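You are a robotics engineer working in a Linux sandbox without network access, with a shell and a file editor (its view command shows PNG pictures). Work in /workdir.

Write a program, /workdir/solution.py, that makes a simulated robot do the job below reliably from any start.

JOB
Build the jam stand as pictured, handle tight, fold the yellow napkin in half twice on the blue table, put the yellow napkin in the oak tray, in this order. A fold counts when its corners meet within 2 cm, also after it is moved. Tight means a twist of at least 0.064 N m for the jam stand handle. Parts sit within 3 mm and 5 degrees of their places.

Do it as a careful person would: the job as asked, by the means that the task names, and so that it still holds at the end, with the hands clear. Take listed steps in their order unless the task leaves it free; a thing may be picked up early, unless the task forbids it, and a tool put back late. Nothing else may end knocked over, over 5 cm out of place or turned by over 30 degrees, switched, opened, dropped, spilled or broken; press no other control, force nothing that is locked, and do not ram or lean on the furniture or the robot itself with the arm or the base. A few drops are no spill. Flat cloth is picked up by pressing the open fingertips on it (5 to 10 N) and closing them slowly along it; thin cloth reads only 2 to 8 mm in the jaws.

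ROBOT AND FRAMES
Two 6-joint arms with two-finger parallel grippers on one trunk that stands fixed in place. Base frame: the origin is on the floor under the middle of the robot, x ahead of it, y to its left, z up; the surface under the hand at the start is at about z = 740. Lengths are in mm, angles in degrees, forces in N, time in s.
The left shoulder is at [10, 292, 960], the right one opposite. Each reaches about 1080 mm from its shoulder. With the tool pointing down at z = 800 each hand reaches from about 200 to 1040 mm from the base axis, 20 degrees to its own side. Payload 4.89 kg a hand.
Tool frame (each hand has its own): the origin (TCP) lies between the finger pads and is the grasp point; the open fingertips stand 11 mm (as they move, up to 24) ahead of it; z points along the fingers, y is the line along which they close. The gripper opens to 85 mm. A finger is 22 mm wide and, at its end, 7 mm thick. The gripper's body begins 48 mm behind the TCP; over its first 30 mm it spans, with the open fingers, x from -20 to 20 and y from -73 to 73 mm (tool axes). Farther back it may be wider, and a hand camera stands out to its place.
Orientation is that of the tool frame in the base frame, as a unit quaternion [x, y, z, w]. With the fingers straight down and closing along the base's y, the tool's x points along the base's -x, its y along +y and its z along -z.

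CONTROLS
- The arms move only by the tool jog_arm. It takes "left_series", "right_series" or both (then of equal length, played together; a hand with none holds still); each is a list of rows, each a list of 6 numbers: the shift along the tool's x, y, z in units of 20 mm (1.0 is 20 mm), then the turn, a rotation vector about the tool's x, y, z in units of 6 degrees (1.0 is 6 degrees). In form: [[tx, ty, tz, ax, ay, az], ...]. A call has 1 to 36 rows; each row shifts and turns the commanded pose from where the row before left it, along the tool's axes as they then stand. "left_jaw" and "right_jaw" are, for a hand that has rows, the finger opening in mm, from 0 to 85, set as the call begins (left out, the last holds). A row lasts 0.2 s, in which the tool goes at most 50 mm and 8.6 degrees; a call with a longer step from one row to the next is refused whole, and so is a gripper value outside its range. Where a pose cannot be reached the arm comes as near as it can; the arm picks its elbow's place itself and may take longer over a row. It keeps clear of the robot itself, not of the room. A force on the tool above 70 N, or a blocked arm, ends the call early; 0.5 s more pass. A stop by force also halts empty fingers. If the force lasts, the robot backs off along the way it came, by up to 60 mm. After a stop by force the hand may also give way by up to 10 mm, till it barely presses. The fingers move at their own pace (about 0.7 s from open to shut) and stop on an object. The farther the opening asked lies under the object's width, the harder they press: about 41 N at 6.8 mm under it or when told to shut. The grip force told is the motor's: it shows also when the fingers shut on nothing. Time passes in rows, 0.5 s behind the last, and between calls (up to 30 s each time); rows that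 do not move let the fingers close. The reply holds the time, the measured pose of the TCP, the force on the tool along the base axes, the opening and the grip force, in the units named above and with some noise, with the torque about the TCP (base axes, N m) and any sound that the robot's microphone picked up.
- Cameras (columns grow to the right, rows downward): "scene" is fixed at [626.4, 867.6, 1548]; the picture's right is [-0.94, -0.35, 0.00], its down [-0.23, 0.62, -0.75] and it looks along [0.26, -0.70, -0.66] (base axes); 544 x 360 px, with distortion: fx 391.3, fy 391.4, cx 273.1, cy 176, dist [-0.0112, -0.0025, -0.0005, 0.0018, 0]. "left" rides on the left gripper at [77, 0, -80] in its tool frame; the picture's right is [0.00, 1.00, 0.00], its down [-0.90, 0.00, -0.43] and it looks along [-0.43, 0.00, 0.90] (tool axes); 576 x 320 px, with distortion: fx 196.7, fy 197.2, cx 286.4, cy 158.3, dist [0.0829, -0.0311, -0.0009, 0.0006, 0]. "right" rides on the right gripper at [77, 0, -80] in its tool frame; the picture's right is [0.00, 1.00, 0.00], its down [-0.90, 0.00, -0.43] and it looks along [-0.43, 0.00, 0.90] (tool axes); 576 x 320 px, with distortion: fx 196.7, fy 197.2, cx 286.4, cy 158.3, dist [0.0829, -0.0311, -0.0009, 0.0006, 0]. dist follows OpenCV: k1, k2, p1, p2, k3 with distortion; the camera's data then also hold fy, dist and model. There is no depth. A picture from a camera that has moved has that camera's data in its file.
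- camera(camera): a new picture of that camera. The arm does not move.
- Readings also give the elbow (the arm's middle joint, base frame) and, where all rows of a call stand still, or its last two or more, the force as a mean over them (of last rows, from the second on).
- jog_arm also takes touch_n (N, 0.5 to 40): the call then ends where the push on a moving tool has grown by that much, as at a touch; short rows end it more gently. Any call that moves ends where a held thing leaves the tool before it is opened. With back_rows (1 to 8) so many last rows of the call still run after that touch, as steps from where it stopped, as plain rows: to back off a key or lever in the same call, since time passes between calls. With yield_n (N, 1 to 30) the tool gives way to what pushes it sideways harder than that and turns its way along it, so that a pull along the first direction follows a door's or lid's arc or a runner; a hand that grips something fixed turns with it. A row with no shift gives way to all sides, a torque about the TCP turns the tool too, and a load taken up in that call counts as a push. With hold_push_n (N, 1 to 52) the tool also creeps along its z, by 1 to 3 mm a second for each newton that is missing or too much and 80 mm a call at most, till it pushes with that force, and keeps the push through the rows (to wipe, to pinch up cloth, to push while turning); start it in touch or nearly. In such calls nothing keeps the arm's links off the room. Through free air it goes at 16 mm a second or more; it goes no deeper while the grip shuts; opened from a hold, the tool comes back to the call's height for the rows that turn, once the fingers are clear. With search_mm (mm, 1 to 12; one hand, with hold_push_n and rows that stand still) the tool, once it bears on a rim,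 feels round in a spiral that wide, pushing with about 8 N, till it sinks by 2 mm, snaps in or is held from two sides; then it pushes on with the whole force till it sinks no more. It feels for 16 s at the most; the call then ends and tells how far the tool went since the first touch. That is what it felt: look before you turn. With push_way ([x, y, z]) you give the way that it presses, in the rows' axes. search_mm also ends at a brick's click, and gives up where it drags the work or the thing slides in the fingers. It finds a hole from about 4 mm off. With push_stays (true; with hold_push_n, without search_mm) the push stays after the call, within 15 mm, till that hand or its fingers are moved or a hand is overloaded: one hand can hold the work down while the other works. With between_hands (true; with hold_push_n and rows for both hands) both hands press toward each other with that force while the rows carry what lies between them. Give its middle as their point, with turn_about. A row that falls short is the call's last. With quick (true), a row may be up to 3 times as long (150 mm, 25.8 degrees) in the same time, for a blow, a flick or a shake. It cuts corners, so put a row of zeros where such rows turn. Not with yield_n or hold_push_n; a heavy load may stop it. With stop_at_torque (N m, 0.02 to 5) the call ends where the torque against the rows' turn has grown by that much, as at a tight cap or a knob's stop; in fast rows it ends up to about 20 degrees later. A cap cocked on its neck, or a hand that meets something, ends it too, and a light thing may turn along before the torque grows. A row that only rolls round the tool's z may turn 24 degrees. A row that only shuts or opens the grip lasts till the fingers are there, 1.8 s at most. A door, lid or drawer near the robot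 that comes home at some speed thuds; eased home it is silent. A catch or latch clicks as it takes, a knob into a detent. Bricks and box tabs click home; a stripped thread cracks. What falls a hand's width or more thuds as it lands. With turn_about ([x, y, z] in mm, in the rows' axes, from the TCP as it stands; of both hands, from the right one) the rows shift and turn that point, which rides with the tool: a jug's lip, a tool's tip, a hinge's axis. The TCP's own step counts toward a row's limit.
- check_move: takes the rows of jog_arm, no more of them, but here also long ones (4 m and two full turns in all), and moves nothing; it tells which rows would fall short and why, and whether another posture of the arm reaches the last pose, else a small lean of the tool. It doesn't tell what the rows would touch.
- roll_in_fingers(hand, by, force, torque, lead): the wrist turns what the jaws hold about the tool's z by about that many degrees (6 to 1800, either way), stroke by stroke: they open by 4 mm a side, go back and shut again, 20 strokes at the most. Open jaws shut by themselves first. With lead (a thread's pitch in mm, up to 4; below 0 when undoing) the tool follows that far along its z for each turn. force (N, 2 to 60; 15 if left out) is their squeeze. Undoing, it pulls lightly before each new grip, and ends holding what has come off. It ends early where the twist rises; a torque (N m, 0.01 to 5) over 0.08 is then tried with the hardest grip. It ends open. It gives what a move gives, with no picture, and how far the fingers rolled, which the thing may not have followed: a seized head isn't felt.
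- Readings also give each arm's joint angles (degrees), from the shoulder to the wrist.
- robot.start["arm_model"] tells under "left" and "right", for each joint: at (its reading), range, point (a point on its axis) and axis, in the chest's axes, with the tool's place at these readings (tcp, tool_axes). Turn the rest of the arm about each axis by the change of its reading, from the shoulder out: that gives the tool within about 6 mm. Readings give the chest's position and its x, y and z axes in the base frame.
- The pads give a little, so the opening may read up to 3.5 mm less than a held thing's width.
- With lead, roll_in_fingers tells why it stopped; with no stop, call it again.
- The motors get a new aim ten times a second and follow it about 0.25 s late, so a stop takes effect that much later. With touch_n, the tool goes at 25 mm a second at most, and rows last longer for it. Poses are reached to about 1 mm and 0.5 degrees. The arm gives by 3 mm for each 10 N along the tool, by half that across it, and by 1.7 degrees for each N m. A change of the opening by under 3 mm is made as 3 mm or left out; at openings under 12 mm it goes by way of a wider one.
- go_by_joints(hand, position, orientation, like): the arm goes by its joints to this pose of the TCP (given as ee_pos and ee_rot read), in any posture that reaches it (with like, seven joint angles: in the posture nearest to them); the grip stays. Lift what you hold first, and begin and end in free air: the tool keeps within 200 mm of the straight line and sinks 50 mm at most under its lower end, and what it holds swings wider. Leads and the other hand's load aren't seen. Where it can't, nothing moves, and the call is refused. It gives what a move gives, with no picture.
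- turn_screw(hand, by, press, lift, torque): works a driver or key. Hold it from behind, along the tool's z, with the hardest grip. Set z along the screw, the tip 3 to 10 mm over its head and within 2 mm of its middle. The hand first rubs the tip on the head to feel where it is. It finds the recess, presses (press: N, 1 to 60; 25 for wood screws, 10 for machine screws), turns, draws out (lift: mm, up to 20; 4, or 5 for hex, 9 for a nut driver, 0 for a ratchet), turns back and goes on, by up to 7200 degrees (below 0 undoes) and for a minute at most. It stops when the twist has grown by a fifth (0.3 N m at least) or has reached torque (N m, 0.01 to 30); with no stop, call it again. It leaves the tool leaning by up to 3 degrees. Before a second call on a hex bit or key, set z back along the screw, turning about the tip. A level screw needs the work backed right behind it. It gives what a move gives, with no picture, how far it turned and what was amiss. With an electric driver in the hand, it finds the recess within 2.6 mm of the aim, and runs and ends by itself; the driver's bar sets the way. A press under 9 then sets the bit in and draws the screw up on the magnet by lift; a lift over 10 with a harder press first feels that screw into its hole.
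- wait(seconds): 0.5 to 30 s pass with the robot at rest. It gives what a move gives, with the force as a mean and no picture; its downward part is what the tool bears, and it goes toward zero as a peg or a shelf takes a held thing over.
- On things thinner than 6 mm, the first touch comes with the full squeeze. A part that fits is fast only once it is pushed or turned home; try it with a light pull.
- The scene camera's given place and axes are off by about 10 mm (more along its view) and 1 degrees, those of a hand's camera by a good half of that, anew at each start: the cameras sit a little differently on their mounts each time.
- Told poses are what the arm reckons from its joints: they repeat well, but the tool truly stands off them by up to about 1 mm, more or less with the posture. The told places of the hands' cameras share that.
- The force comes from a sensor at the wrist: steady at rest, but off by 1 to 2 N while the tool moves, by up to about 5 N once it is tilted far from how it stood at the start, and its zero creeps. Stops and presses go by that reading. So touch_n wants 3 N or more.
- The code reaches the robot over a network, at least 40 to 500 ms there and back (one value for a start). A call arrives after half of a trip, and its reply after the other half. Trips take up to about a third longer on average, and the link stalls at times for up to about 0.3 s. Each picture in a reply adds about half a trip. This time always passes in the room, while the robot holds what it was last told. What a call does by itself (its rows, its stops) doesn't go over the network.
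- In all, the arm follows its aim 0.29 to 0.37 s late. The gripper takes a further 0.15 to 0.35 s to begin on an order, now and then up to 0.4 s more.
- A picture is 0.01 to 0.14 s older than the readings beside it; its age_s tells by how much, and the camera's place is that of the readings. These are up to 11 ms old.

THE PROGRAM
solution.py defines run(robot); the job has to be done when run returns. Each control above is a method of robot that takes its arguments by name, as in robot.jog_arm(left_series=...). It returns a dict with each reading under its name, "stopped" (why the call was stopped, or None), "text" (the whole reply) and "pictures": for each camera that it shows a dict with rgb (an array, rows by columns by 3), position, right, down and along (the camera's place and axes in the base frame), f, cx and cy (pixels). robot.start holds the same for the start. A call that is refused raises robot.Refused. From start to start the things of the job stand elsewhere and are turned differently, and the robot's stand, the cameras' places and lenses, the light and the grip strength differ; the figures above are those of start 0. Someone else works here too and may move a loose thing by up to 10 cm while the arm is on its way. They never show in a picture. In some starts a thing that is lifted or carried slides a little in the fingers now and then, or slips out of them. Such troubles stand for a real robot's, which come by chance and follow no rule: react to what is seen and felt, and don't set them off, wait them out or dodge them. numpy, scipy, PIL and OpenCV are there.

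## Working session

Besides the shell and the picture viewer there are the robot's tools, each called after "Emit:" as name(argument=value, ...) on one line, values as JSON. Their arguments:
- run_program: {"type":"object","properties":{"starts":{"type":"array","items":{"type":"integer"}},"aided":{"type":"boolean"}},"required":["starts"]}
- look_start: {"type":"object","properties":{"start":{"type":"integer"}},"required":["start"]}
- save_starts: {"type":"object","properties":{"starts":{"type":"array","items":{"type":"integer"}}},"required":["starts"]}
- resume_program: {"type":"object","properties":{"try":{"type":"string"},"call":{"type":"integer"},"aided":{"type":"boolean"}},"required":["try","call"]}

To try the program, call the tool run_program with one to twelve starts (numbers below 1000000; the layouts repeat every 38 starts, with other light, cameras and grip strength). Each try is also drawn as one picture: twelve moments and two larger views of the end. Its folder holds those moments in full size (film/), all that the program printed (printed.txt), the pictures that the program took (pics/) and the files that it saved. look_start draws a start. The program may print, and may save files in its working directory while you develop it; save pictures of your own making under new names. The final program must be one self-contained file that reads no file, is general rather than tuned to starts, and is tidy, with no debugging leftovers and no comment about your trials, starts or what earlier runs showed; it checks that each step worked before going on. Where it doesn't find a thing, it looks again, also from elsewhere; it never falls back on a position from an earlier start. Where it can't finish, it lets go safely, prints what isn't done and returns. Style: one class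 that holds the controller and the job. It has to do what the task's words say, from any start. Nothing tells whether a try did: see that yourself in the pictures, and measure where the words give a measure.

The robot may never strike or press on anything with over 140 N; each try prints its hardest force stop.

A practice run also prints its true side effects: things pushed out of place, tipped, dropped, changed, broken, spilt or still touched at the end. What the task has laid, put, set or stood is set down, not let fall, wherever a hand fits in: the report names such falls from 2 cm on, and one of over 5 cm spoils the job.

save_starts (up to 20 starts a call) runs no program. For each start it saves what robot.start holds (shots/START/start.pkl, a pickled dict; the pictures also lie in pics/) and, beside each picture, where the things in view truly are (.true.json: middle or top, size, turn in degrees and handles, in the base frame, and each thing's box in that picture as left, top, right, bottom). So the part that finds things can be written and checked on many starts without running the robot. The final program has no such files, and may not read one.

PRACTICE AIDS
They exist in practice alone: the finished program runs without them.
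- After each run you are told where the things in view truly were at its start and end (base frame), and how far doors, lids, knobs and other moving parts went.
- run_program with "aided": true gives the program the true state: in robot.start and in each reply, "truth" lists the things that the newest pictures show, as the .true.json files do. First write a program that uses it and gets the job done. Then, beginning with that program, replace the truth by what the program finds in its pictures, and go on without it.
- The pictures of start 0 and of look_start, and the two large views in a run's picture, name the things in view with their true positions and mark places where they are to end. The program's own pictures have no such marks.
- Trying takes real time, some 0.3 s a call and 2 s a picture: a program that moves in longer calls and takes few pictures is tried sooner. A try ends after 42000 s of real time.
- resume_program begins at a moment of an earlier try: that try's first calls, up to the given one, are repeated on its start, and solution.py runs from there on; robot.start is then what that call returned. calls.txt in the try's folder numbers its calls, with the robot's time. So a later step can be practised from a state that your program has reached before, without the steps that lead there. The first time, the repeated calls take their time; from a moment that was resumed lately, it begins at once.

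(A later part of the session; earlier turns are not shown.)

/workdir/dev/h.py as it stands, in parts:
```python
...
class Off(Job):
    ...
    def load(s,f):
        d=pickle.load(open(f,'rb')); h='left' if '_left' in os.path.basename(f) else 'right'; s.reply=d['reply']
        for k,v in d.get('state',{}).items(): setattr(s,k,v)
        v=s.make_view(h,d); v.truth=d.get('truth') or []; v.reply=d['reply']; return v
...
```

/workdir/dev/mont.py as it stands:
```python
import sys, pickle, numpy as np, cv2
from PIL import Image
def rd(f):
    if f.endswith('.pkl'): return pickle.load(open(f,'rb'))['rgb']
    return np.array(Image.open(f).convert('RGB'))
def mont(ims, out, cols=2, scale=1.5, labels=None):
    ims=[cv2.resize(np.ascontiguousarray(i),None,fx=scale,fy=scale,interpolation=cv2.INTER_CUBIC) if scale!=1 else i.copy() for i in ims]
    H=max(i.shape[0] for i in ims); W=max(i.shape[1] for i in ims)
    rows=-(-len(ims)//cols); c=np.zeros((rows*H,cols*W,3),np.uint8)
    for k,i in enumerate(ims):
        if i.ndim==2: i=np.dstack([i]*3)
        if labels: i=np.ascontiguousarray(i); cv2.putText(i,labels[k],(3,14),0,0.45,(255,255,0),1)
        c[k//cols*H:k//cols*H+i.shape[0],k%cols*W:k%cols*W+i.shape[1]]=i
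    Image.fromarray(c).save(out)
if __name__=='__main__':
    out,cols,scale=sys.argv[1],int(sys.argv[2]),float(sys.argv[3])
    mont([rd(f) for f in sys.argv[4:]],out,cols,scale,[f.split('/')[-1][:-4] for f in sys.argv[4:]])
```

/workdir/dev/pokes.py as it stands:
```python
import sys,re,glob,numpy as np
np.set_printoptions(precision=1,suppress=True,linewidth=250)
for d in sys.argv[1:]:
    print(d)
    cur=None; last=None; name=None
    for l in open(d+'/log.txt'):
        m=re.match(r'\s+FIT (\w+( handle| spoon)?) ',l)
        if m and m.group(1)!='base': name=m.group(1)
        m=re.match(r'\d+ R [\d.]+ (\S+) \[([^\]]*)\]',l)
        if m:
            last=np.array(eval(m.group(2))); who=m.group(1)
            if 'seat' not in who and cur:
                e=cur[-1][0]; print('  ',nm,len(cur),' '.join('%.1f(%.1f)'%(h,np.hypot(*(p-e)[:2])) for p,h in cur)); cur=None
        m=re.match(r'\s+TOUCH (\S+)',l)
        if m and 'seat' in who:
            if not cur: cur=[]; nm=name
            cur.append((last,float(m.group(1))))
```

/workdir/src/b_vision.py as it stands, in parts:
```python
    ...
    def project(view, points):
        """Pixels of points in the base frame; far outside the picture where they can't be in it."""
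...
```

View /workdir/start0/pics/000_scene.png

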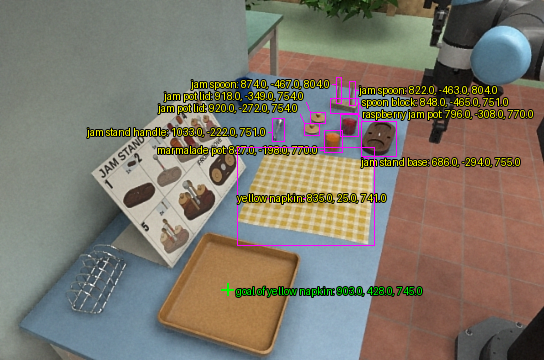

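```bash
cd /workdir; python dev/pokes.py runs/019_start* | cut -c1-330; for d in runs/019_start*; do echo $d; grep -E "HITCH|FAILED|END" $d/log.txt | cut -c1-150; done
```

```text
runs/019_start38
   lying handle 7 4.9(1.6) 6.0(1.8) 6.1(3.1) 6.0(2.8) 4.6(1.7) 4.9(1.1) 0.1(0.0)
   marmalade 17 9.0(2.7) 9.2(2.3) 8.8(3.1) 8.8(3.6) 8.8(4.8) 8.8(3.7) 8.5(2.1) 8.8(1.4) 8.9(2.6) 7.6(4.6) 8.6(4.5) 8.6(5.8) 9.0(5.8) 8.8(5.3) 8.8(4.0) 8.7(3.2) 8.7(0.0)
   marmalade 17 9.3(3.5) 9.3(1.9) 8.3(4.4) 9.1(3.5) 9.3(3.8) 9.2(3.1) 8.9(1.9) 9.1(1.8) 9.0(3.6) 7.8(4.8) 7.5(5.5) 9.0(5.5) 9.2(5.7) 8.7(4.4) 9.1(3.3) 9.0(1.6) 9.0(0.0)
runs/019_start39
   lying handle 1 0.2(0.0)
   marmalade 17 8.6(3.2) 9.3(1.1) 9.2(3.4) 8.9(3.8) 9.0(4.6) 8.9(3.3) 8.9(1.9) 8.8(1.2) 8.9(3.0) 8.1(5.0) 8.8(4.8) 8.8(5.6) 9.1(6.4) 9.0(4.4) 8.7(3.9) 8.8(2.2) 9.0(0.0)
   marmalade 17 9.0(2.5) 8.8(2.0) 8.6(3.4) 8.7(4.0) 9.2(4.2) 8.7(3.3) 8.9(1.0) 9.0(1.5) 8.7(2.7) 7.5(5.1) 8.8(4.9) 8.8(5.5) 9.3(5.6) 9.1(4.5) 8.7(3.4) 8.6(1.5) 8.9(0.0)
   marmalade 17 9.1(2.7) 9.2(2.7) 8.7(4.2) 8.9(4.3) 9.0(4.0) 9.1(3.6) 8.8(1.7) 9.0(2.5) 8.6(3.8) 8.6(4.9) 8.3(6.5) 9.3(5.7) 9.3(5.5) 9.3(4.9) 9.0(2.8) 9.0(1.7) 8.7(0.0)
   marmalade 17 9.2(3.5) 9.3(1.7) 9.1(3.4) 9.1(3.6) 9.1(4.4) 9.3(2.6) 9.0(1.2) 9.5(2.4) 9.0(3.8) 8.8(4.9) 9.1(5.4) 8.9(5.1) 9.3(5.0) 9.1(4.1) 9.2(2.5) 9.1(1.6) 9.1(0.0)
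runs/019_start40
   lying handle 1 0.2(0.0)
   marmalade 11 8.7(3.7) 8.8(3.6) 7.1(2.0) 7.9(2.5) 8.5(2.9) 8.7(4.2) 8.8(5.4) 8.6(5.0) 8.0(3.2) 7.5(2.3) 0.1(0.0)
   raspberry 17 9.6(2.3) 9.5(1.6) 9.7(2.4) 9.4(4.0) 9.4(3.8) 9.3(3.1) 9.1(1.7) 9.4(2.0) 9.4(3.1) 9.5(4.0) 9.4(4.9) 9.5(5.4) 9.5(5.2) 9.5(4.6) 7.7(3.2) 8.0(2.1) 9.1(0.0)
   raspberry 15 13.1(3.2) 13.3(3.9) 13.1(4.1) 13.0(4.2) 12.7(2.6) 12.5(2.3) 11.5(2.1) 12.9(4.5) 12.9(6.1) 12.8(5.4) 13.0(5.5) 12.6(4.9) 12.9(3.5) 12.6(2.1) 4.0(0.0)
   lid 3 5.6(1.7) 5.0(1.8) -0.8(0.0)
   lid 15 5.3(3.0) 5.2(3.5) 4.8(3.6) 4.7(4.2) 4.5(3.1) 3.4(1.2) 2.8(1.3) 4.3(4.2) 3.9(5.4) 4.2(5.9) 4.1(5.4) 4.4(4.6) 5.2(4.1) 3.3(1.6) 1.9(0.0)
   block 1 0.1(0.0)
   block 5 14.9(1.2) 16.2(2.3) 16.1(2.4) 14.8(1.1) 0.3(0.0)
runs/019_start41
   lying handle 2 6.1(1.6) 0.3(0.0)
   marmalade 4 8.3(1.5) 8.5(2.0) 7.5(0.8) 0.0(0.0)
   raspberry 17 9.8(2.3) 10.7(2.2) 10.7(3.3) 10.4(3.9) 10.3(3.7) 9.8(3.6) 10.1(1.7) 10.4(2.2) 10.4(2.5) 10.5(4.0) 10.8(5.8) 10.5(5.6) 10.4(5.0) 9.8(4.2) 8.7(3.0) 8.8(2.5) 10.4(0.0)
   raspberry 17 8.4(1.8) 9.2(2.5) 8.9(3.2) 8.6(3.0) 8.7(4.4) 6.3(2.1) 7.6(1.6) 8.9(2.4) 8.6(2.4) 8.7(4.7) 8.8(5.0) 8.8(5.4) 9.0(5.1) 7.7(3.7) 7.0(2.7) 7.1(1.8) 8.6(0.0)
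   raspberry 15 8.9(2.4) 9.2(3.6) 8.8(3.2) 9.2(3.4) 8.1(1.4) 6.5(0.9) 8.0(2.0) 9.1(3.8) 9.1(5.4) 9.3(4.9) 9.2(4.3) 8.9(3.5) 9.0(1.7) 7.5(0.9) 0.5(0.0)
   lid 1 0.1(0.0)
   lid 1 0.0(0.0)
   block 1 0.1(0.0)
   block 4 13.9(0.8) 15.9(2.7) 15.7(1.2) 0.0(0.0)
runs/019_start42
runs/019_start43
   lying handle 2 6.2(2.1) 0.0(0.0)
   marmalade 17 8.7(2.1) 8.9(1.8) 8.9(2.6) 8.8(3.9) 8.9(3.8) 9.1(2.5) 8.8(1.3) 8.8(1.5) 8.8(3.5) 8.1(4.2) 7.8(4.9) 8.9(5.0) 9.0(5.1) 8.9(4.2) 8.6(2.4) 8.9(2.1) 8.8(0.0)
   marmalade 17 8.8(2.9) 8.9(1.5) 8.7(3.6) 9.1(4.4) 8.5(3.7) 8.9(3.0) 9.0(1.5) 8.7(2.0) 8.7(4.3) 8.3(5.0) 8.6(5.5) 8.6(5.0) 8.8(5.2) 8.8(4.4) 8.9(2.8) 8.7(1.6) 8.4(0.0)
   marmalade 17 9.2(2.6) 9.3(1.7) 9.0(3.8) 9.2(3.7) 9.1(3.8) 9.3(3.1) 9.0(1.0) 8.8(1.6) 9.2(3.3) 7.6(5.1) 8.3(5.2) 9.1(5.3) 9.1(5.6) 9.0(4.2) 9.3(2.6) 8.9(1.7) 8.9(0.0)
   marmalade 17 9.2(3.1) 9.0(2.1) 9.0(2.9) 9.2(4.2) 9.1(4.4) 9.1(3.3) 9.2(2.7) 9.1(1.1) 8.6(4.0) 9.2(4.1) 9.1(5.5) 9.2(5.9) 9.1(5.7) 9.0(5.3) 9.0(3.4) 9.0(2.1) 8.8(0.0)
runs/019_start44
   lying handle 5 4.4(1.1) 6.1(2.6) 6.0(1.8) 6.1(1.7) 0.5(0.0)
   marmalade 17 9.3(3.6) 9.1(2.1) 9.0(3.8) 12.4(4.3) 12.3(4.9) 12.5(3.6) 12.5(2.0) 12.8(1.7) 12.6(3.1) 11.4(4.9) 10.8(6.0) 12.4(6.2) 12.4(6.3) 12.5(5.2) 12.6(3.5) 12.6(2.7) 12.7(0.0)
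   marmalade 11 8.9(2.6) 9.1(3.5) 9.1(2.5) 8.2(1.1) 8.9(3.4) 9.0(3.8) 8.8(4.4) 9.1(3.8) 9.0(3.6) 8.9(1.6) 0.1(0.0)
   raspberry 17 12.4(2.6) 12.5(1.6) 12.4(2.9) 12.5(3.3) 12.5(4.1) 12.2(3.2) 12.4(1.5) 12.4(1.1) 12.4(2.6) 12.4(3.5) 12.3(5.7) 12.6(5.8) 12.6(5.2) 12.4(4.1) 11.1(3.7) 11.2(3.1) 12.2(0.0)
   raspberry 15 8.9(2.4) 9.1(3.8) 9.1(3.4) 9.0(3.7) 8.9(3.2) 8.2(0.9) 8.1(1.2) 9.0(4.5) 9.1(5.2) 8.9(5.7) 9.1(4.6) 9.1(4.3) 8.9(4.0) 8.8(1.9) 3.6(0.0)
   lid 1 0.1(0.0)
   lid 16 5.1(2.4) 5.3(3.0) 5.1(3.9) 5.1(4.0) 4.8(4.0) 2.7(1.3) 3.2(1.7) 4.7(3.4) 5.1(4.7) 4.8(5.1) 4.7(5.4) 4.7(4.4) 5.4(4.8) 5.2(3.1) 3.7(1.0) 2.3(0.0)
   block 1 -0.0(0.0)
   block 2 13.9(2.0) 0.1(0.0)
runs/019_start45
   lying handle 1 0.2(0.0)
   marmalade 17 8.9(2.6) 9.2(2.0) 8.8(3.4) 9.0(4.5) 8.9(4.6) 9.0(3.0) 9.0(1.9) 8.8(1.2) 7.9(3.9) 7.2(4.3) 7.6(5.5) 9.1(5.6) 8.9(6.0) 8.7(4.5) 8.9(4.4) 8.9(2.6) 8.8(0.0)
   marmalade 10 9.0(2.8) 9.4(3.7) 8.8(1.6) 9.1(2.4) 9.1(3.2) 9.0(4.2) 9.0(4.3) 8.8(3.3) 8.1(1.3) -0.2(0.0)
   raspberry 17 8.5(3.3) 8.9(1.3) 8.6(3.6) 8.7(4.3) 8.7(3.8) 8.3(3.2) 8.6(1.1) 8.5(2.1) 8.5(3.5) 8.5(4.5) 8.3(4.9) 8.5(5.7) 8.5(5.2) 8.7(4.8) 7.4(2.3) 7.5(2.1) 8.6(0.0)
   raspberry 16 9.0(2.6) 9.0(2.8) 8.9(3.2) 9.1(4.4) 8.8(3.0) 8.6(2.0) 7.4(0.4) 8.9(3.6) 9.0(4.7) 9.0(5.2) 8.7(5.1) 8.9(5.6) 8.8(3.7) 9.1(3.1) 7.1(0.9) -0.0(0.0)
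   lid 10 5.0(3.4) 4.5(2.4) 3.5(1.5) 4.8(3.0) 4.7(3.5) 4.7(5.0) 4.6(4.3) 3.0(2.5) 2.9(2.1) 2.6(0.0)
   lid 16 4.6(2.3) 4.8(3.9) 4.9(4.3) 5.5(3.8) 5.1(3.2) 4.8(2.4) 4.1(1.9) 4.8(3.1) 5.0(4.9) 5.0(5.6) 5.3(5.8) 5.9(4.9) 5.8(4.4) 5.7(3.3) 3.1(1.4) 2.6(0.0)
   block 1 0.0(0.0)
   block 1 0.3(0.0)
runs/019_start46
runs/019_start47
   lying handle 1 -0.1(0.0)
   marmalade 11 9.0(2.3) 8.9(3.8) 7.8(1.3) 8.4(1.8) 8.9(2.8) 8.8(4.0) 8.7(4.6) 8.9(4.1) 9.0(3.5) 7.3(1.4) 0.1(0.0)
   raspberry 15 8.5(3.4) 8.4(3.9) 8.7(4.4) 8.6(4.1) 8.7(1.8) 7.4(1.3) 8.5(3.4) 8.6(4.7) 8.6(5.8) 8.6(6.5) 8.8(5.4) 8.7(4.0) 8.3(3.1) 7.1(0.3) -0.4(0.0)
   lid 1 -0.2(0.0)
   lid 6 5.5(2.0) 5.2(2.4) 5.3(3.0) 5.3(3.1) 4.7(1.1) -0.6(0.0)
   block 1 0.2(0.0)
   block 11 16.2(2.2) 16.0(3.2) 16.0(2.3) 14.8(0.7) 15.2(1.7) 16.3(3.1) 16.0(3.8) 15.9(4.7) 16.0(3.1) 14.8(1.8) 0.2(0.0)
runs/019_start48
   lying handle 5 3.9(1.7) 3.8(2.5) 3.9(1.6) 3.0(1.4) 0.4(0.0)
   marmalade 10 9.1(3.3) 8.9(2.4) 8.6(1.5) 8.9(3.3) 9.2(3.3) 9.2(5.4) 9.1(3.8) 9.1(3.5) 7.9(1.1) -0.1(0.0)
   raspberry 17 8.9(2.7) 9.0(2.0) 9.1(3.1) 9.1(4.3) 8.9(3.7) 8.7(2.5) 8.3(1.6) 8.6(1.2) 8.6(3.0) 8.6(4.2) 8.9(5.2) 8.8(5.2) 8.7(5.5) 8.8(4.6) 8.3(3.2) 6.4(2.6) 8.4(0.0)
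   raspberry 17 9.2(3.0) 9.2(1.3) 9.0(3.2) 8.9(4.3) 8.9(4.0) 8.8(2.7) 8.8(1.8) 8.9(1.3) 8.9(3.3) 8.7(4.0) 8.9(4.6) 9.0(6.1) 8.7(4.9) 9.0(4.8) 8.1(2.8) 7.2(1.9) 8.6(0.0)
   raspberry 16 9.3(3.1) 9.2(3.3) 9.3(3.8) 9.1(4.6) 9.0(3.6) 9.0(2.4) 7.8(1.2) 9.1(3.4) 9.1(5.0) 9.0(5.7) 8.9(5.8) 9.3(5.9) 9.1(4.5) 9.1(2.8) 7.6(0.9) 0.3(0.0)
   lid 1 -0.3(0.0)
   lid 16 5.5(3.3) 4.9(3.4) 4.9(4.2) 5.1(5.2) 5.1(4.0) 5.0(3.0) 4.2(1.5) 5.2(4.3) 4.8(4.1) 4.9(6.3) 5.3(6.5) 4.9(5.9) 5.3(5.3) 5.0(4.2) 4.2(2.5) 2.0(0.0)
   block 1 -0.1(0.0)
   block 1 0.1(0.0)
runs/019_start52
   lying handle 1 -0.4(0.0)
   marmalade 17 9.2(2.4) 8.7(1.6) 8.3(3.4) 8.7(3.4) 9.0(3.8) 8.8(2.0) 8.9(1.1) 9.0(1.8) 8.9(3.1) 7.4(4.7) 6.9(5.1) 8.7(5.1) 8.9(4.8) 8.8(3.9) 8.6(2.7) 8.7(1.4) 8.9(0.0)
   marmalade 17 9.0(2.3) 8.9(0.8) 8.2(3.3) 8.9(2.8) 8.8(3.7) 8.9(2.8) 8.7(0.9) 8.7(1.7) 8.7(3.4) 7.1(4.5) 7.2(4.9) 8.8(5.2) 8.7(4.5) 8.9(4.0) 8.4(3.1) 8.5(1.8) 8.6(0.0)
   marmalade 17 8.5(3.1) 8.8(2.2) 8.4(3.2) 8.1(4.8) 8.6(3.4) 8.7(2.5) 8.5(1.7) 8.8(2.0) 8.3(4.1) 7.4(4.7) 6.8(5.6) 9.0(6.0) 8.8(5.5) 8.6(4.1) 8.6(2.8) 8.6(1.6) 8.6(0.0)
   marmalade 17 9.0(2.6) 8.8(1.8) 8.1(3.4) 8.6(4.1) 8.9(4.5) 8.9(3.4) 8.9(1.5) 8.9(1.8) 8.7(2.8) 6.9(5.1) 7.1(5.1) 8.7(6.1) 9.1(5.9) 8.7(3.9) 8.6(4.3) 8.6(2.0) 9.0(0.0)
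runs/019_start38
HITCH Hitch('the marmalade does not go into its seat')
HITCH Hitch('the marmalade does not go into its seat')
HITCH Hitch('stopped in row 7 (right hand): the held thing left the tool; the commanded pose is now the measured one')
HITCH Hitch('not found: marmalade')
FAILED Traceback (most recent call last):
END 443.2
runs/019_start39
HITCH Hitch('the marmalade does not go into its seat')
HITCH Hitch('the marmalade does not go into its seat')
HITCH Hitch('the marmalade does not go into its seat')
HITCH Hitch('the marmalade does not go into its seat')
FAILED Traceback (most recent call last):
END 599.0
runs/019_start40
HITCH Hitch('the right hand did not get to its aim')
HITCH Hitch('the raspberry does not go into its seat')
HITCH Hitch('the lid is not in the jaws')
FAILED Traceback (most recent call last):
END 765.3
runs/019_start41
HITCH Hitch('the raspberry does not go into its seat')
HITCH Hitch('stopped in row 6 (right hand): the held thing left the tool; the commanded pose is now the measured one')
HITCH Hitch('the raspberry does not go into its seat')
FAILED Traceback (most recent call last):
END 684.2
runs/019_start42
HITCH Hitch('the right hand did not get to its aim')
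FAILED Traceback (most recent call last):
    log('HITCH', repr(sys.exc_info()[1])); Job.recover(self)
END 41.3
runs/019_start43
HITCH Hitch('the marmalade does not go into its seat')
HITCH Hitch('the marmalade does not go into its seat')
HITCH Hitch('the marmalade does not go into its seat')
HITCH Hitch('the marmalade does not go into its seat')
FAILED Traceback (most recent call last):
END 523.5
runs/019_start44
HITCH Hitch('the marmalade does not go into its seat')
HITCH Hitch('the raspberry does not go into its seat')
FAILED Traceback (most recent call last):
END 864.6
runs/019_start45
HITCH Hitch('stopped in row 4 (right hand): the held thing left the tool; the commanded pose is now the measured one')
HITCH Hitch('the marmalade does not go into its seat')
HITCH Hitch('the raspberry does not go into its seat')
FAILED Traceback (most recent call last):
END 654.9
runs/019_start46
HITCH Hitch('the right hand did not get to its aim')
HITCH Hitch('the right hand did not get to its aim')
HITCH Hitch('the right hand did not get to its aim')
HITCH Hitch('the right hand did not get to its aim')
FAILED Traceback (most recent call last):
END 78.2
runs/019_start47
HITCH Hitch('the raspberry is no longer where it was')
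FAILED Traceback (most recent call last):
END 547.0
runs/019_start48
HITCH Hitch('the raspberry does not go into its seat')
HITCH Hitch('the raspberry does not go into its seat')
END 765.7
runs/019_start52
HITCH Hitch('the marmalade does not go into its seat')
HITCH Hitch('the marmalade does not go into its seat')
HITCH Hitch('the marmalade does not go into its seat')
HITCH Hitch('the marmalade does not go into its seat')
FAILED Traceback (most recent call last):
END 651.3
```

```bash
cd /workdir; ls runs | tail -40; cat dev/v10.py; python - <<'E'
import pickle
s=pickle.load(open('shots/0/start.pkl','rb'))
print(s['arm_model']['right'])
E
```

```text
017_start4
017_start5
017_start6
017_start8
018_start0
018_start1
018_start11
018_start14
018_start2
018_start3
018_start4
018_start5
018_start6
018_start7
018_start8
018_start9
019_start38
019_start39
019_start40
019_start41
019_start42
019_start43
019_start44
019_start45
019_start46
019_start47
019_start48
019_start52
020_start0
020_start1
020_start11
020_start14
020_start2
020_start3
020_start4
020_start5
020_start6
020_start7
020_start8
020_start9
from h import *
from mont import mont
import collections
rng=np.random.default_rng(0)
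res=collections.defaultdict(list); ims=[]
fs=[f for f in sorted(glob.glob('/workdir/runs/019_*/p*stand_handle*')+glob.glob('/workdir/runs/019_*/p*fetch*')) if 'bring' not in f]
for f in sorted(set(fs)):
    j=Off(); v=j.load(f); T=true(v.truth,'lying handle')
    if not T: continue
    t=T[0]; t[3]=wrap(t[3]+90,180)-90; t[3]=t[3]-180 if t[3]>0 else t[3]; t[3]-=5
    SHAPES['lying handle'].contrast='tint'
    if j.fit(v,'lying handle',t)[1]<0.6: continue
    kind='close' if 'confirm' in f else 'far'
    tint=v.contrasts['tint']; bg=cv2.medianBlur(np.uint8(tint*120+128),61)/120-128/120
    light=np.log(v.rgb.mean(2)+8); lb=cv2.medianBlur(np.uint8(light*45),61)/45
    C=dict(odd=np.tanh((tint-bg)/0.22),abs=np.tanh(abs(tint-bg)/0.22),sq=np.tanh(tint/0.25),both=np.tanh(np.hypot((tint-bg)/0.22,(light-lb)/0.7)),odd3=np.tanh((tint-bg)/0.35))
    v.contrasts.update({k:np.float32(x) for k,x in C.items()})
    for rep in range(2):
      g=shifted(t,(rng.uniform(-10,10),rng.uniform(-2,2),0))+(0,0,0,rng.uniform(-3,3))
      for con in C:
        SHAPES['lying handle'].contrast=con
        fits=[j.fit(v,'lying handle',shifted(g,(s,0,0))+(0,0,0,turn)) for turn in(0,180) for s in(-8,0,8)]
        p,s,m=max(fits,key=lambda r:r[2]); e=(p-t)[:3]@rz(t[3])
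        other=max(r[2] for r in fits if abs(wrap(r[0][3]-t[3],360))>90)
        res[kind,con].append([abs(wrap(p[3]-t[3],360))>90,e[0],e[1],m,m-other])
        if con=='odd' and m<.6 and rep==0: print(f,m); ims+=[draw(j,v,[('lying handle',p)],1),np.uint8(C['odd']*127+128),np.uint8(C['both']*255)]
for k,r in res.items():
    r=np.array(r); print(k,len(r),'flips',r[:,0].sum(),'along %.1f sd %.1f max %.1f'%(r[:,1].mean(),r[:,1].std(),abs(r[:,1]).max()),'across sd %.1f'%r[:,2].std(),'match',np.percentile(r[:,3],[0,10,50]),'margin',np.percentile(r[:,4],[0,10,50]))
mont(ims,'/workdir/view/a.png',3,1)
{'at': [-11.85, 3.38, 0.0, 95.73, 99.06, 90.11, -11.89], 'range': [[-170.0, 170.0], [-95.0, 112.0], [0.0, 0.0], [2.0, 164.0], [-66.0, 273.0], [-170.0, 170.0], [-175.0, 175.0]], 'point': [[60.0, -420.0, 0.0], [88.3, -284.9, 0.0], [88.3, -284.9, 0.0], [86.0, -418.3, 424.3], [464.8, -497.8, 362.2], [490.9, -373.5, 362.2], [588.6, -394.2, 262.1]], 'axis': [[0.0, 0.0, 1.0], [0.2054, 0.9787, 0.0], [0.0, 0.0, 0.0], [0.2054, 0.9787, 0.0], [-0.2054, -0.9787, 0.0], [-0.9787, 0.2054, 0.001], [-0.0014, -0.0018, -1.0]], 'slides': [False, False, False, False, False, False, False], 'tcp': [588.4, -394.5, 120.0], 'tool_axes': [[-1.0, -0.0007, 0.0014], [-0.0007, 1.0, -0.0018], [-0.0014, -0.0018, -1.0]]}
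```

```bash
cd /workdir; ls runs/019_start38 | tail -22; cat dev/mont.py; cd dev; python - <<'E'
from h import *
from mont import mont
fs=sorted(glob.glob('/workdir/runs/019_start38/p1[7-9]*'))[:6]
ims=[]
for f in fs:
    j=Off(); v=j.load(f)
    T=[t for t in v.truth if 'marmalade' in t['name']]
    print(f,T)
    if T:
        u=j.project(v,np.array(T[0].get('centre',T[0].get('top')),float)).astype(int)
        im=cv2.copyMakeBorder(v.rgb.astype(np.uint8),60,60,60,60,0)[u[1]:u[1]+120,u[0]:u[0]+120]
        ims.append(cv2.resize(im,None,fx=3,fy=3,interpolation=cv2.INTER_CUBIC))
mont(ims,'/workdir/view/a.png',3,1)
E
cd ..; for s in 38 41 45; do grep -B4 -A3 "left the tool" runs/019_start$s/log.txt | cut -c1-200; echo; done
```

```text
p019_right_survey-stand_handle.pkl
p021_right_survey-stand_handle.pkl
p023_right_confirm-take_lying-stand_handle.pkl
p031_right_confirm-bring-stand_handle.pkl
p051_right_confirm-tighten_handle.pkl
p061_right_survey-fit_round.pkl
p063_right_confirm-take_standing-fit_round.pkl
p067_right_confirm-bring-fit_round.pkl
p112_right_survey-fit_round.pkl
p114_right_confirm-take_standing-fit_round.pkl
p118_right_confirm-bring-fit_round.pkl
p163_right_survey-fit_round.pkl
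p165_right_confirm-take_standing-fit_round.pkl
p174_right_survey-fit_round.pkl
p176_right_survey-fit_round.pkl
p178_right_survey-fit_round.pkl
p180_right_survey-fit_round.pkl
p182_right_survey-fit_round.pkl
p184_right_survey-fit_round.pkl
pics
printed.txt
solution.py
import sys, pickle, numpy as np, cv2
from PIL import Image
def rd(f):
    if f.endswith('.pkl'): return pickle.load(open(f,'rb'))['rgb']
    return np.array(Image.open(f).convert('RGB'))
def mont(ims, out, cols=2, scale=1.5, labels=None):
    ims=[cv2.resize(np.ascontiguousarray(i),None,fx=scale,fy=scale,interpolation=cv2.INTER_CUBIC) if scale!=1 else i.copy() for i in ims]
    H=max(i.shape[0] for i in ims); W=max(i.shape[1] for i in ims)
    rows=-(-len(ims)//cols); c=np.zeros((rows*H,cols*W,3),np.uint8)
    for k,i in enumerate(ims):
        if i.ndim==2: i=np.dstack([i]*3)
        if labels: i=np.ascontiguousarray(i); cv2.putText(i,labels[k],(3,14),0,0.45,(255,255,0),1)
        c[k//cols*H:k//cols*H+i.shape[0],k%cols*W:k%cols*W+i.shape[1]]=i
    Image.fromarray(c).save(out)
if __name__=='__main__':
    out,cols,scale=sys.argv[1],int(sys.argv[2]),float(sys.argv[3])
    mont([rd(f) for f in sys.argv[4:]],out,cols,scale,[f.split('/')[-1][:-4] for f in sys.argv[4:]])
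/workdir/runs/019_start38/p174_right_survey-fit_round.pkl [{'name': 'marmalade pot', 'centre': [896.0, -105.0, 768.0], 'size': [56.0, 56.0, 60.0], 'yaw': -31.0, 'tilt': 90, 'foot_top_z': [729.0, 807.0]}]
/workdir/runs/019_start38/p176_right_survey-fit_round.pkl [{'name': 'marmalade pot', 'centre': [896.0, -105.0, 768.0], 'size': [56.0, 56.0, 60.0], 'yaw': -31.0, 'tilt': 90, 'foot_top_z': [729.0, 807.0]}]
/workdir/runs/019_start38/p178_right_survey-fit_round.pkl [{'name': 'marmalade pot', 'centre': [896.0, -105.0, 768.0], 'size': [56.0, 56.0, 60.0], 'yaw': -31.0, 'tilt': 90, 'foot_top_z': [729.0, 807.0]}]
/workdir/runs/019_start38/p180_right_survey-fit_round.pkl [{'name': 'marmalade pot', 'centre': [896.0, -105.0, 768.0], 'size': [56.0, 56.0, 60.0], 'yaw': -31.0, 'tilt': 90, 'foot_top_z': [729.0, 807.0]}]
/workdir/runs/019_start38/p182_right_survey-fit_round.pkl [{'name': 'marmalade pot', 'centre': [896.0, -105.0, 768.0], 'size': [56.0, 56.0, 60.0], 'yaw': -31.0, 'tilt': 90, 'foot_top_z': [729.0, 807.0]}]
/workdir/runs/019_start38/p184_right_survey-fit_round.pkl [{'name': 'marmalade pot', 'centre': [896.0, -105.0, 768.0], 'size': [56.0, 56.0, 60.0], 'yaw': -31.0, 'tilt': 90, 'foot_top_z': [729.0, 807.0]}]
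165 LOOK right confirm<take_standing<fit_round
   FIT marmalade [ 828.8 -196.5  740.    -0. ] moved [-0.8 -0.5  0.  -0. ] sight 1.00 match 0.81 off [-0.2  1.5] yaw 7.0 z [740.0, 800.0] tilt 0
166 R 404.8 take_standing<fit_round [828.8, -197.2, 797.8] F [0.2, 0.1, 0.2] w 72.0 0.1  
167 R 406.8 grip<take_standing<fit_round [828.6, -197.2, 797.9] F [-0.4, -0.02, 0.6] w 56.0 36.1  
168 R 409.1 travel<bring<fit_round [811.8, -201.4, 953.7] F [0.2, 0.2, -0.2] w 45.1 0.1 stopped in row 7 (right hand): the held thing left the tool; the commanded pose is now the measured one ['heard:
HITCH Hitch('stopped in row 7 (right hand): the held thing left the tool; the commanded pose is now the measured one')
169 R 410.6 recover [812.1, -201.5, 978.9] F [-0.1, -0.2, -0.5] w 45.1 0.0  
170 R 412.5 recover [812.0, -201.6, 978.8] F [0.05, -0.36, -0.54] w 57.1 0.2  
171 L 414.0 recover [579.7, 330.0, 1040.1] F [1.1, -0.3, 0.2] w 0.0 20.8  

119 LOOK right confirm<take_standing<fit_round
   FIT raspberry [ 803.5 -329.1  740.    -0. ] moved [-0.5 -1.4  0.  -0. ] sight 1.00 match 0.85 off [-0.5 -1.1] yaw -3.0 z [740.0, 800.0] tilt 0
120 R 308.3 take_standing<fit_round [803.6, -329.1, 797.8] F [-0.4, -0.3, 0.0] w 72.0 0.0  
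121 R 310.3 grip<take_standing<fit_round [803.6, -329.0, 798.0] F [-0.54, -0.17, 0.07] w 55.6 38.0  
122 R 312.3 travel<bring<fit_round [803.4, -329.3, 940.9] F [-0.5, -0.3, -0.9] w 44.8 0.0 stopped in row 6 (right hand): the held thing left the tool; the commanded pose is now the measured one 
HITCH Hitch('stopped in row 6 (right hand): the held thing left the tool; the commanded pose is now the measured one')
123 R 313.7 recover [803.5, -329.0, 966.2] F [-0.1, 0.1, -0.8] w 44.8 0.0  
124 R 315.5 recover [803.5, -329.0, 966.3] F [-0.19, 0.06, -0.77] w 57.2 0.0  
125 L 316.9 recover [580.1, 330.1, 1039.8] F [0.2, -0.3, -0.1] w 0.0 30.7  
--
316 L 675.7 fold_again [560.0, 56.9, 829.8] F [2.5, -1.0, 1.8] w 62.4 0.0  
317 L 679.1 take_at_edge<fold_again [595.0, -139.6, 761.2] F [0.5, -2.1, -1.0] w 62.8 1.3  
318 L 681.1 take_at_edge<fold_again [578.4, -138.7, 751.5] F [3.2, -1.5, 2.1] w 3.2 38.0  
319 L 682.1 take_at_edge<fold_again [578.4, -138.7, 751.5] F [3.18, -1.54, 2.17] w 3.2 38.0  
320 L 684.2 fold_again [577.5, -96.6, 818.4] F [3.2, -1.5, 1.3] w 3.2 38.2 stopped in row 7 (right hand): the held thing left the tool; the commanded pose is now the measured one 
320 R 684.2 fold_again [746.6, -93.6, 838.0] F [0.2, -0.5, -0.8] w 0.4 0.1 stopped in row 7 (right hand): the held thing left the tool; the commanded pose is now the measured one 
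FAILED Traceback (most recent call last):
  File "solution.py", line 1116, in run
    try: j.do()
--
    if self.jog({hand: rows[hand] + [[0.0] * 6] for hand in ways}, jaw, **options):
       ~~~~~~~~^^^^^^^^^^^^^^^^^^^^^^^^^^^^^^^^^^^^^^^^^^^^^^^^^^^^^^^^^^^^^^^^^^^
  File "solution.py", line 428, in jog
    raise self.Hitch(stop)
<run_path>.Job.Hitch: stopped in row 7 (right hand): the held thing left the tool; the commanded pose is now the measured one

END 684.2

18 R 34.1 take_lying<stand_handle [997.0, -254.9, 794.8] F [-0.4, -0.2, -0.2] w 21.1 0.1  
19 R 37.5 take_lying<stand_handle [1001.1, -248.2, 767.3] F [-0.4, 0.4, 0.6] w 21.1 0.1 stopped in row 14 (right hand): the force on the tool changed by as much as was asked; the commanded pose now  
20 R 39.3 grip<take_lying<stand_handle [1001.0, -248.3, 767.4] F [-0.58, -0.05, 0.43] w 10.0 40.9  
21 R 41.2 take_lying<stand_handle [991.9, -264.5, 835.5] F [-0.1, 0.6, -0.7] w 10.0 40.5  
22 R 42.7 travel<bring<stand_handle [976.0, -265.1, 894.7] F [0.0, -0.4, -0.9] w 0.0 30.3 stopped in row 4 (right hand): the held thing left the tool; the commanded pose is now the measured one ['hear
HITCH Hitch('stopped in row 4 (right hand): the held thing left the tool; the commanded pose is now the measured one')
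23 R 43.9 recover [975.9, -264.6, 920.2] F [-0.5, -0.2, -0.5] w 0.0 30.1  
24 R 45.6 recover [975.9, -264.6, 920.2] F [-0.37, -0.26, -0.46] w 12.0 0.2  
25 L 46.8 recover [579.5, 329.8, 1039.9] F [0.1, 0.0, -0.7] w 85.2 0.1  
```

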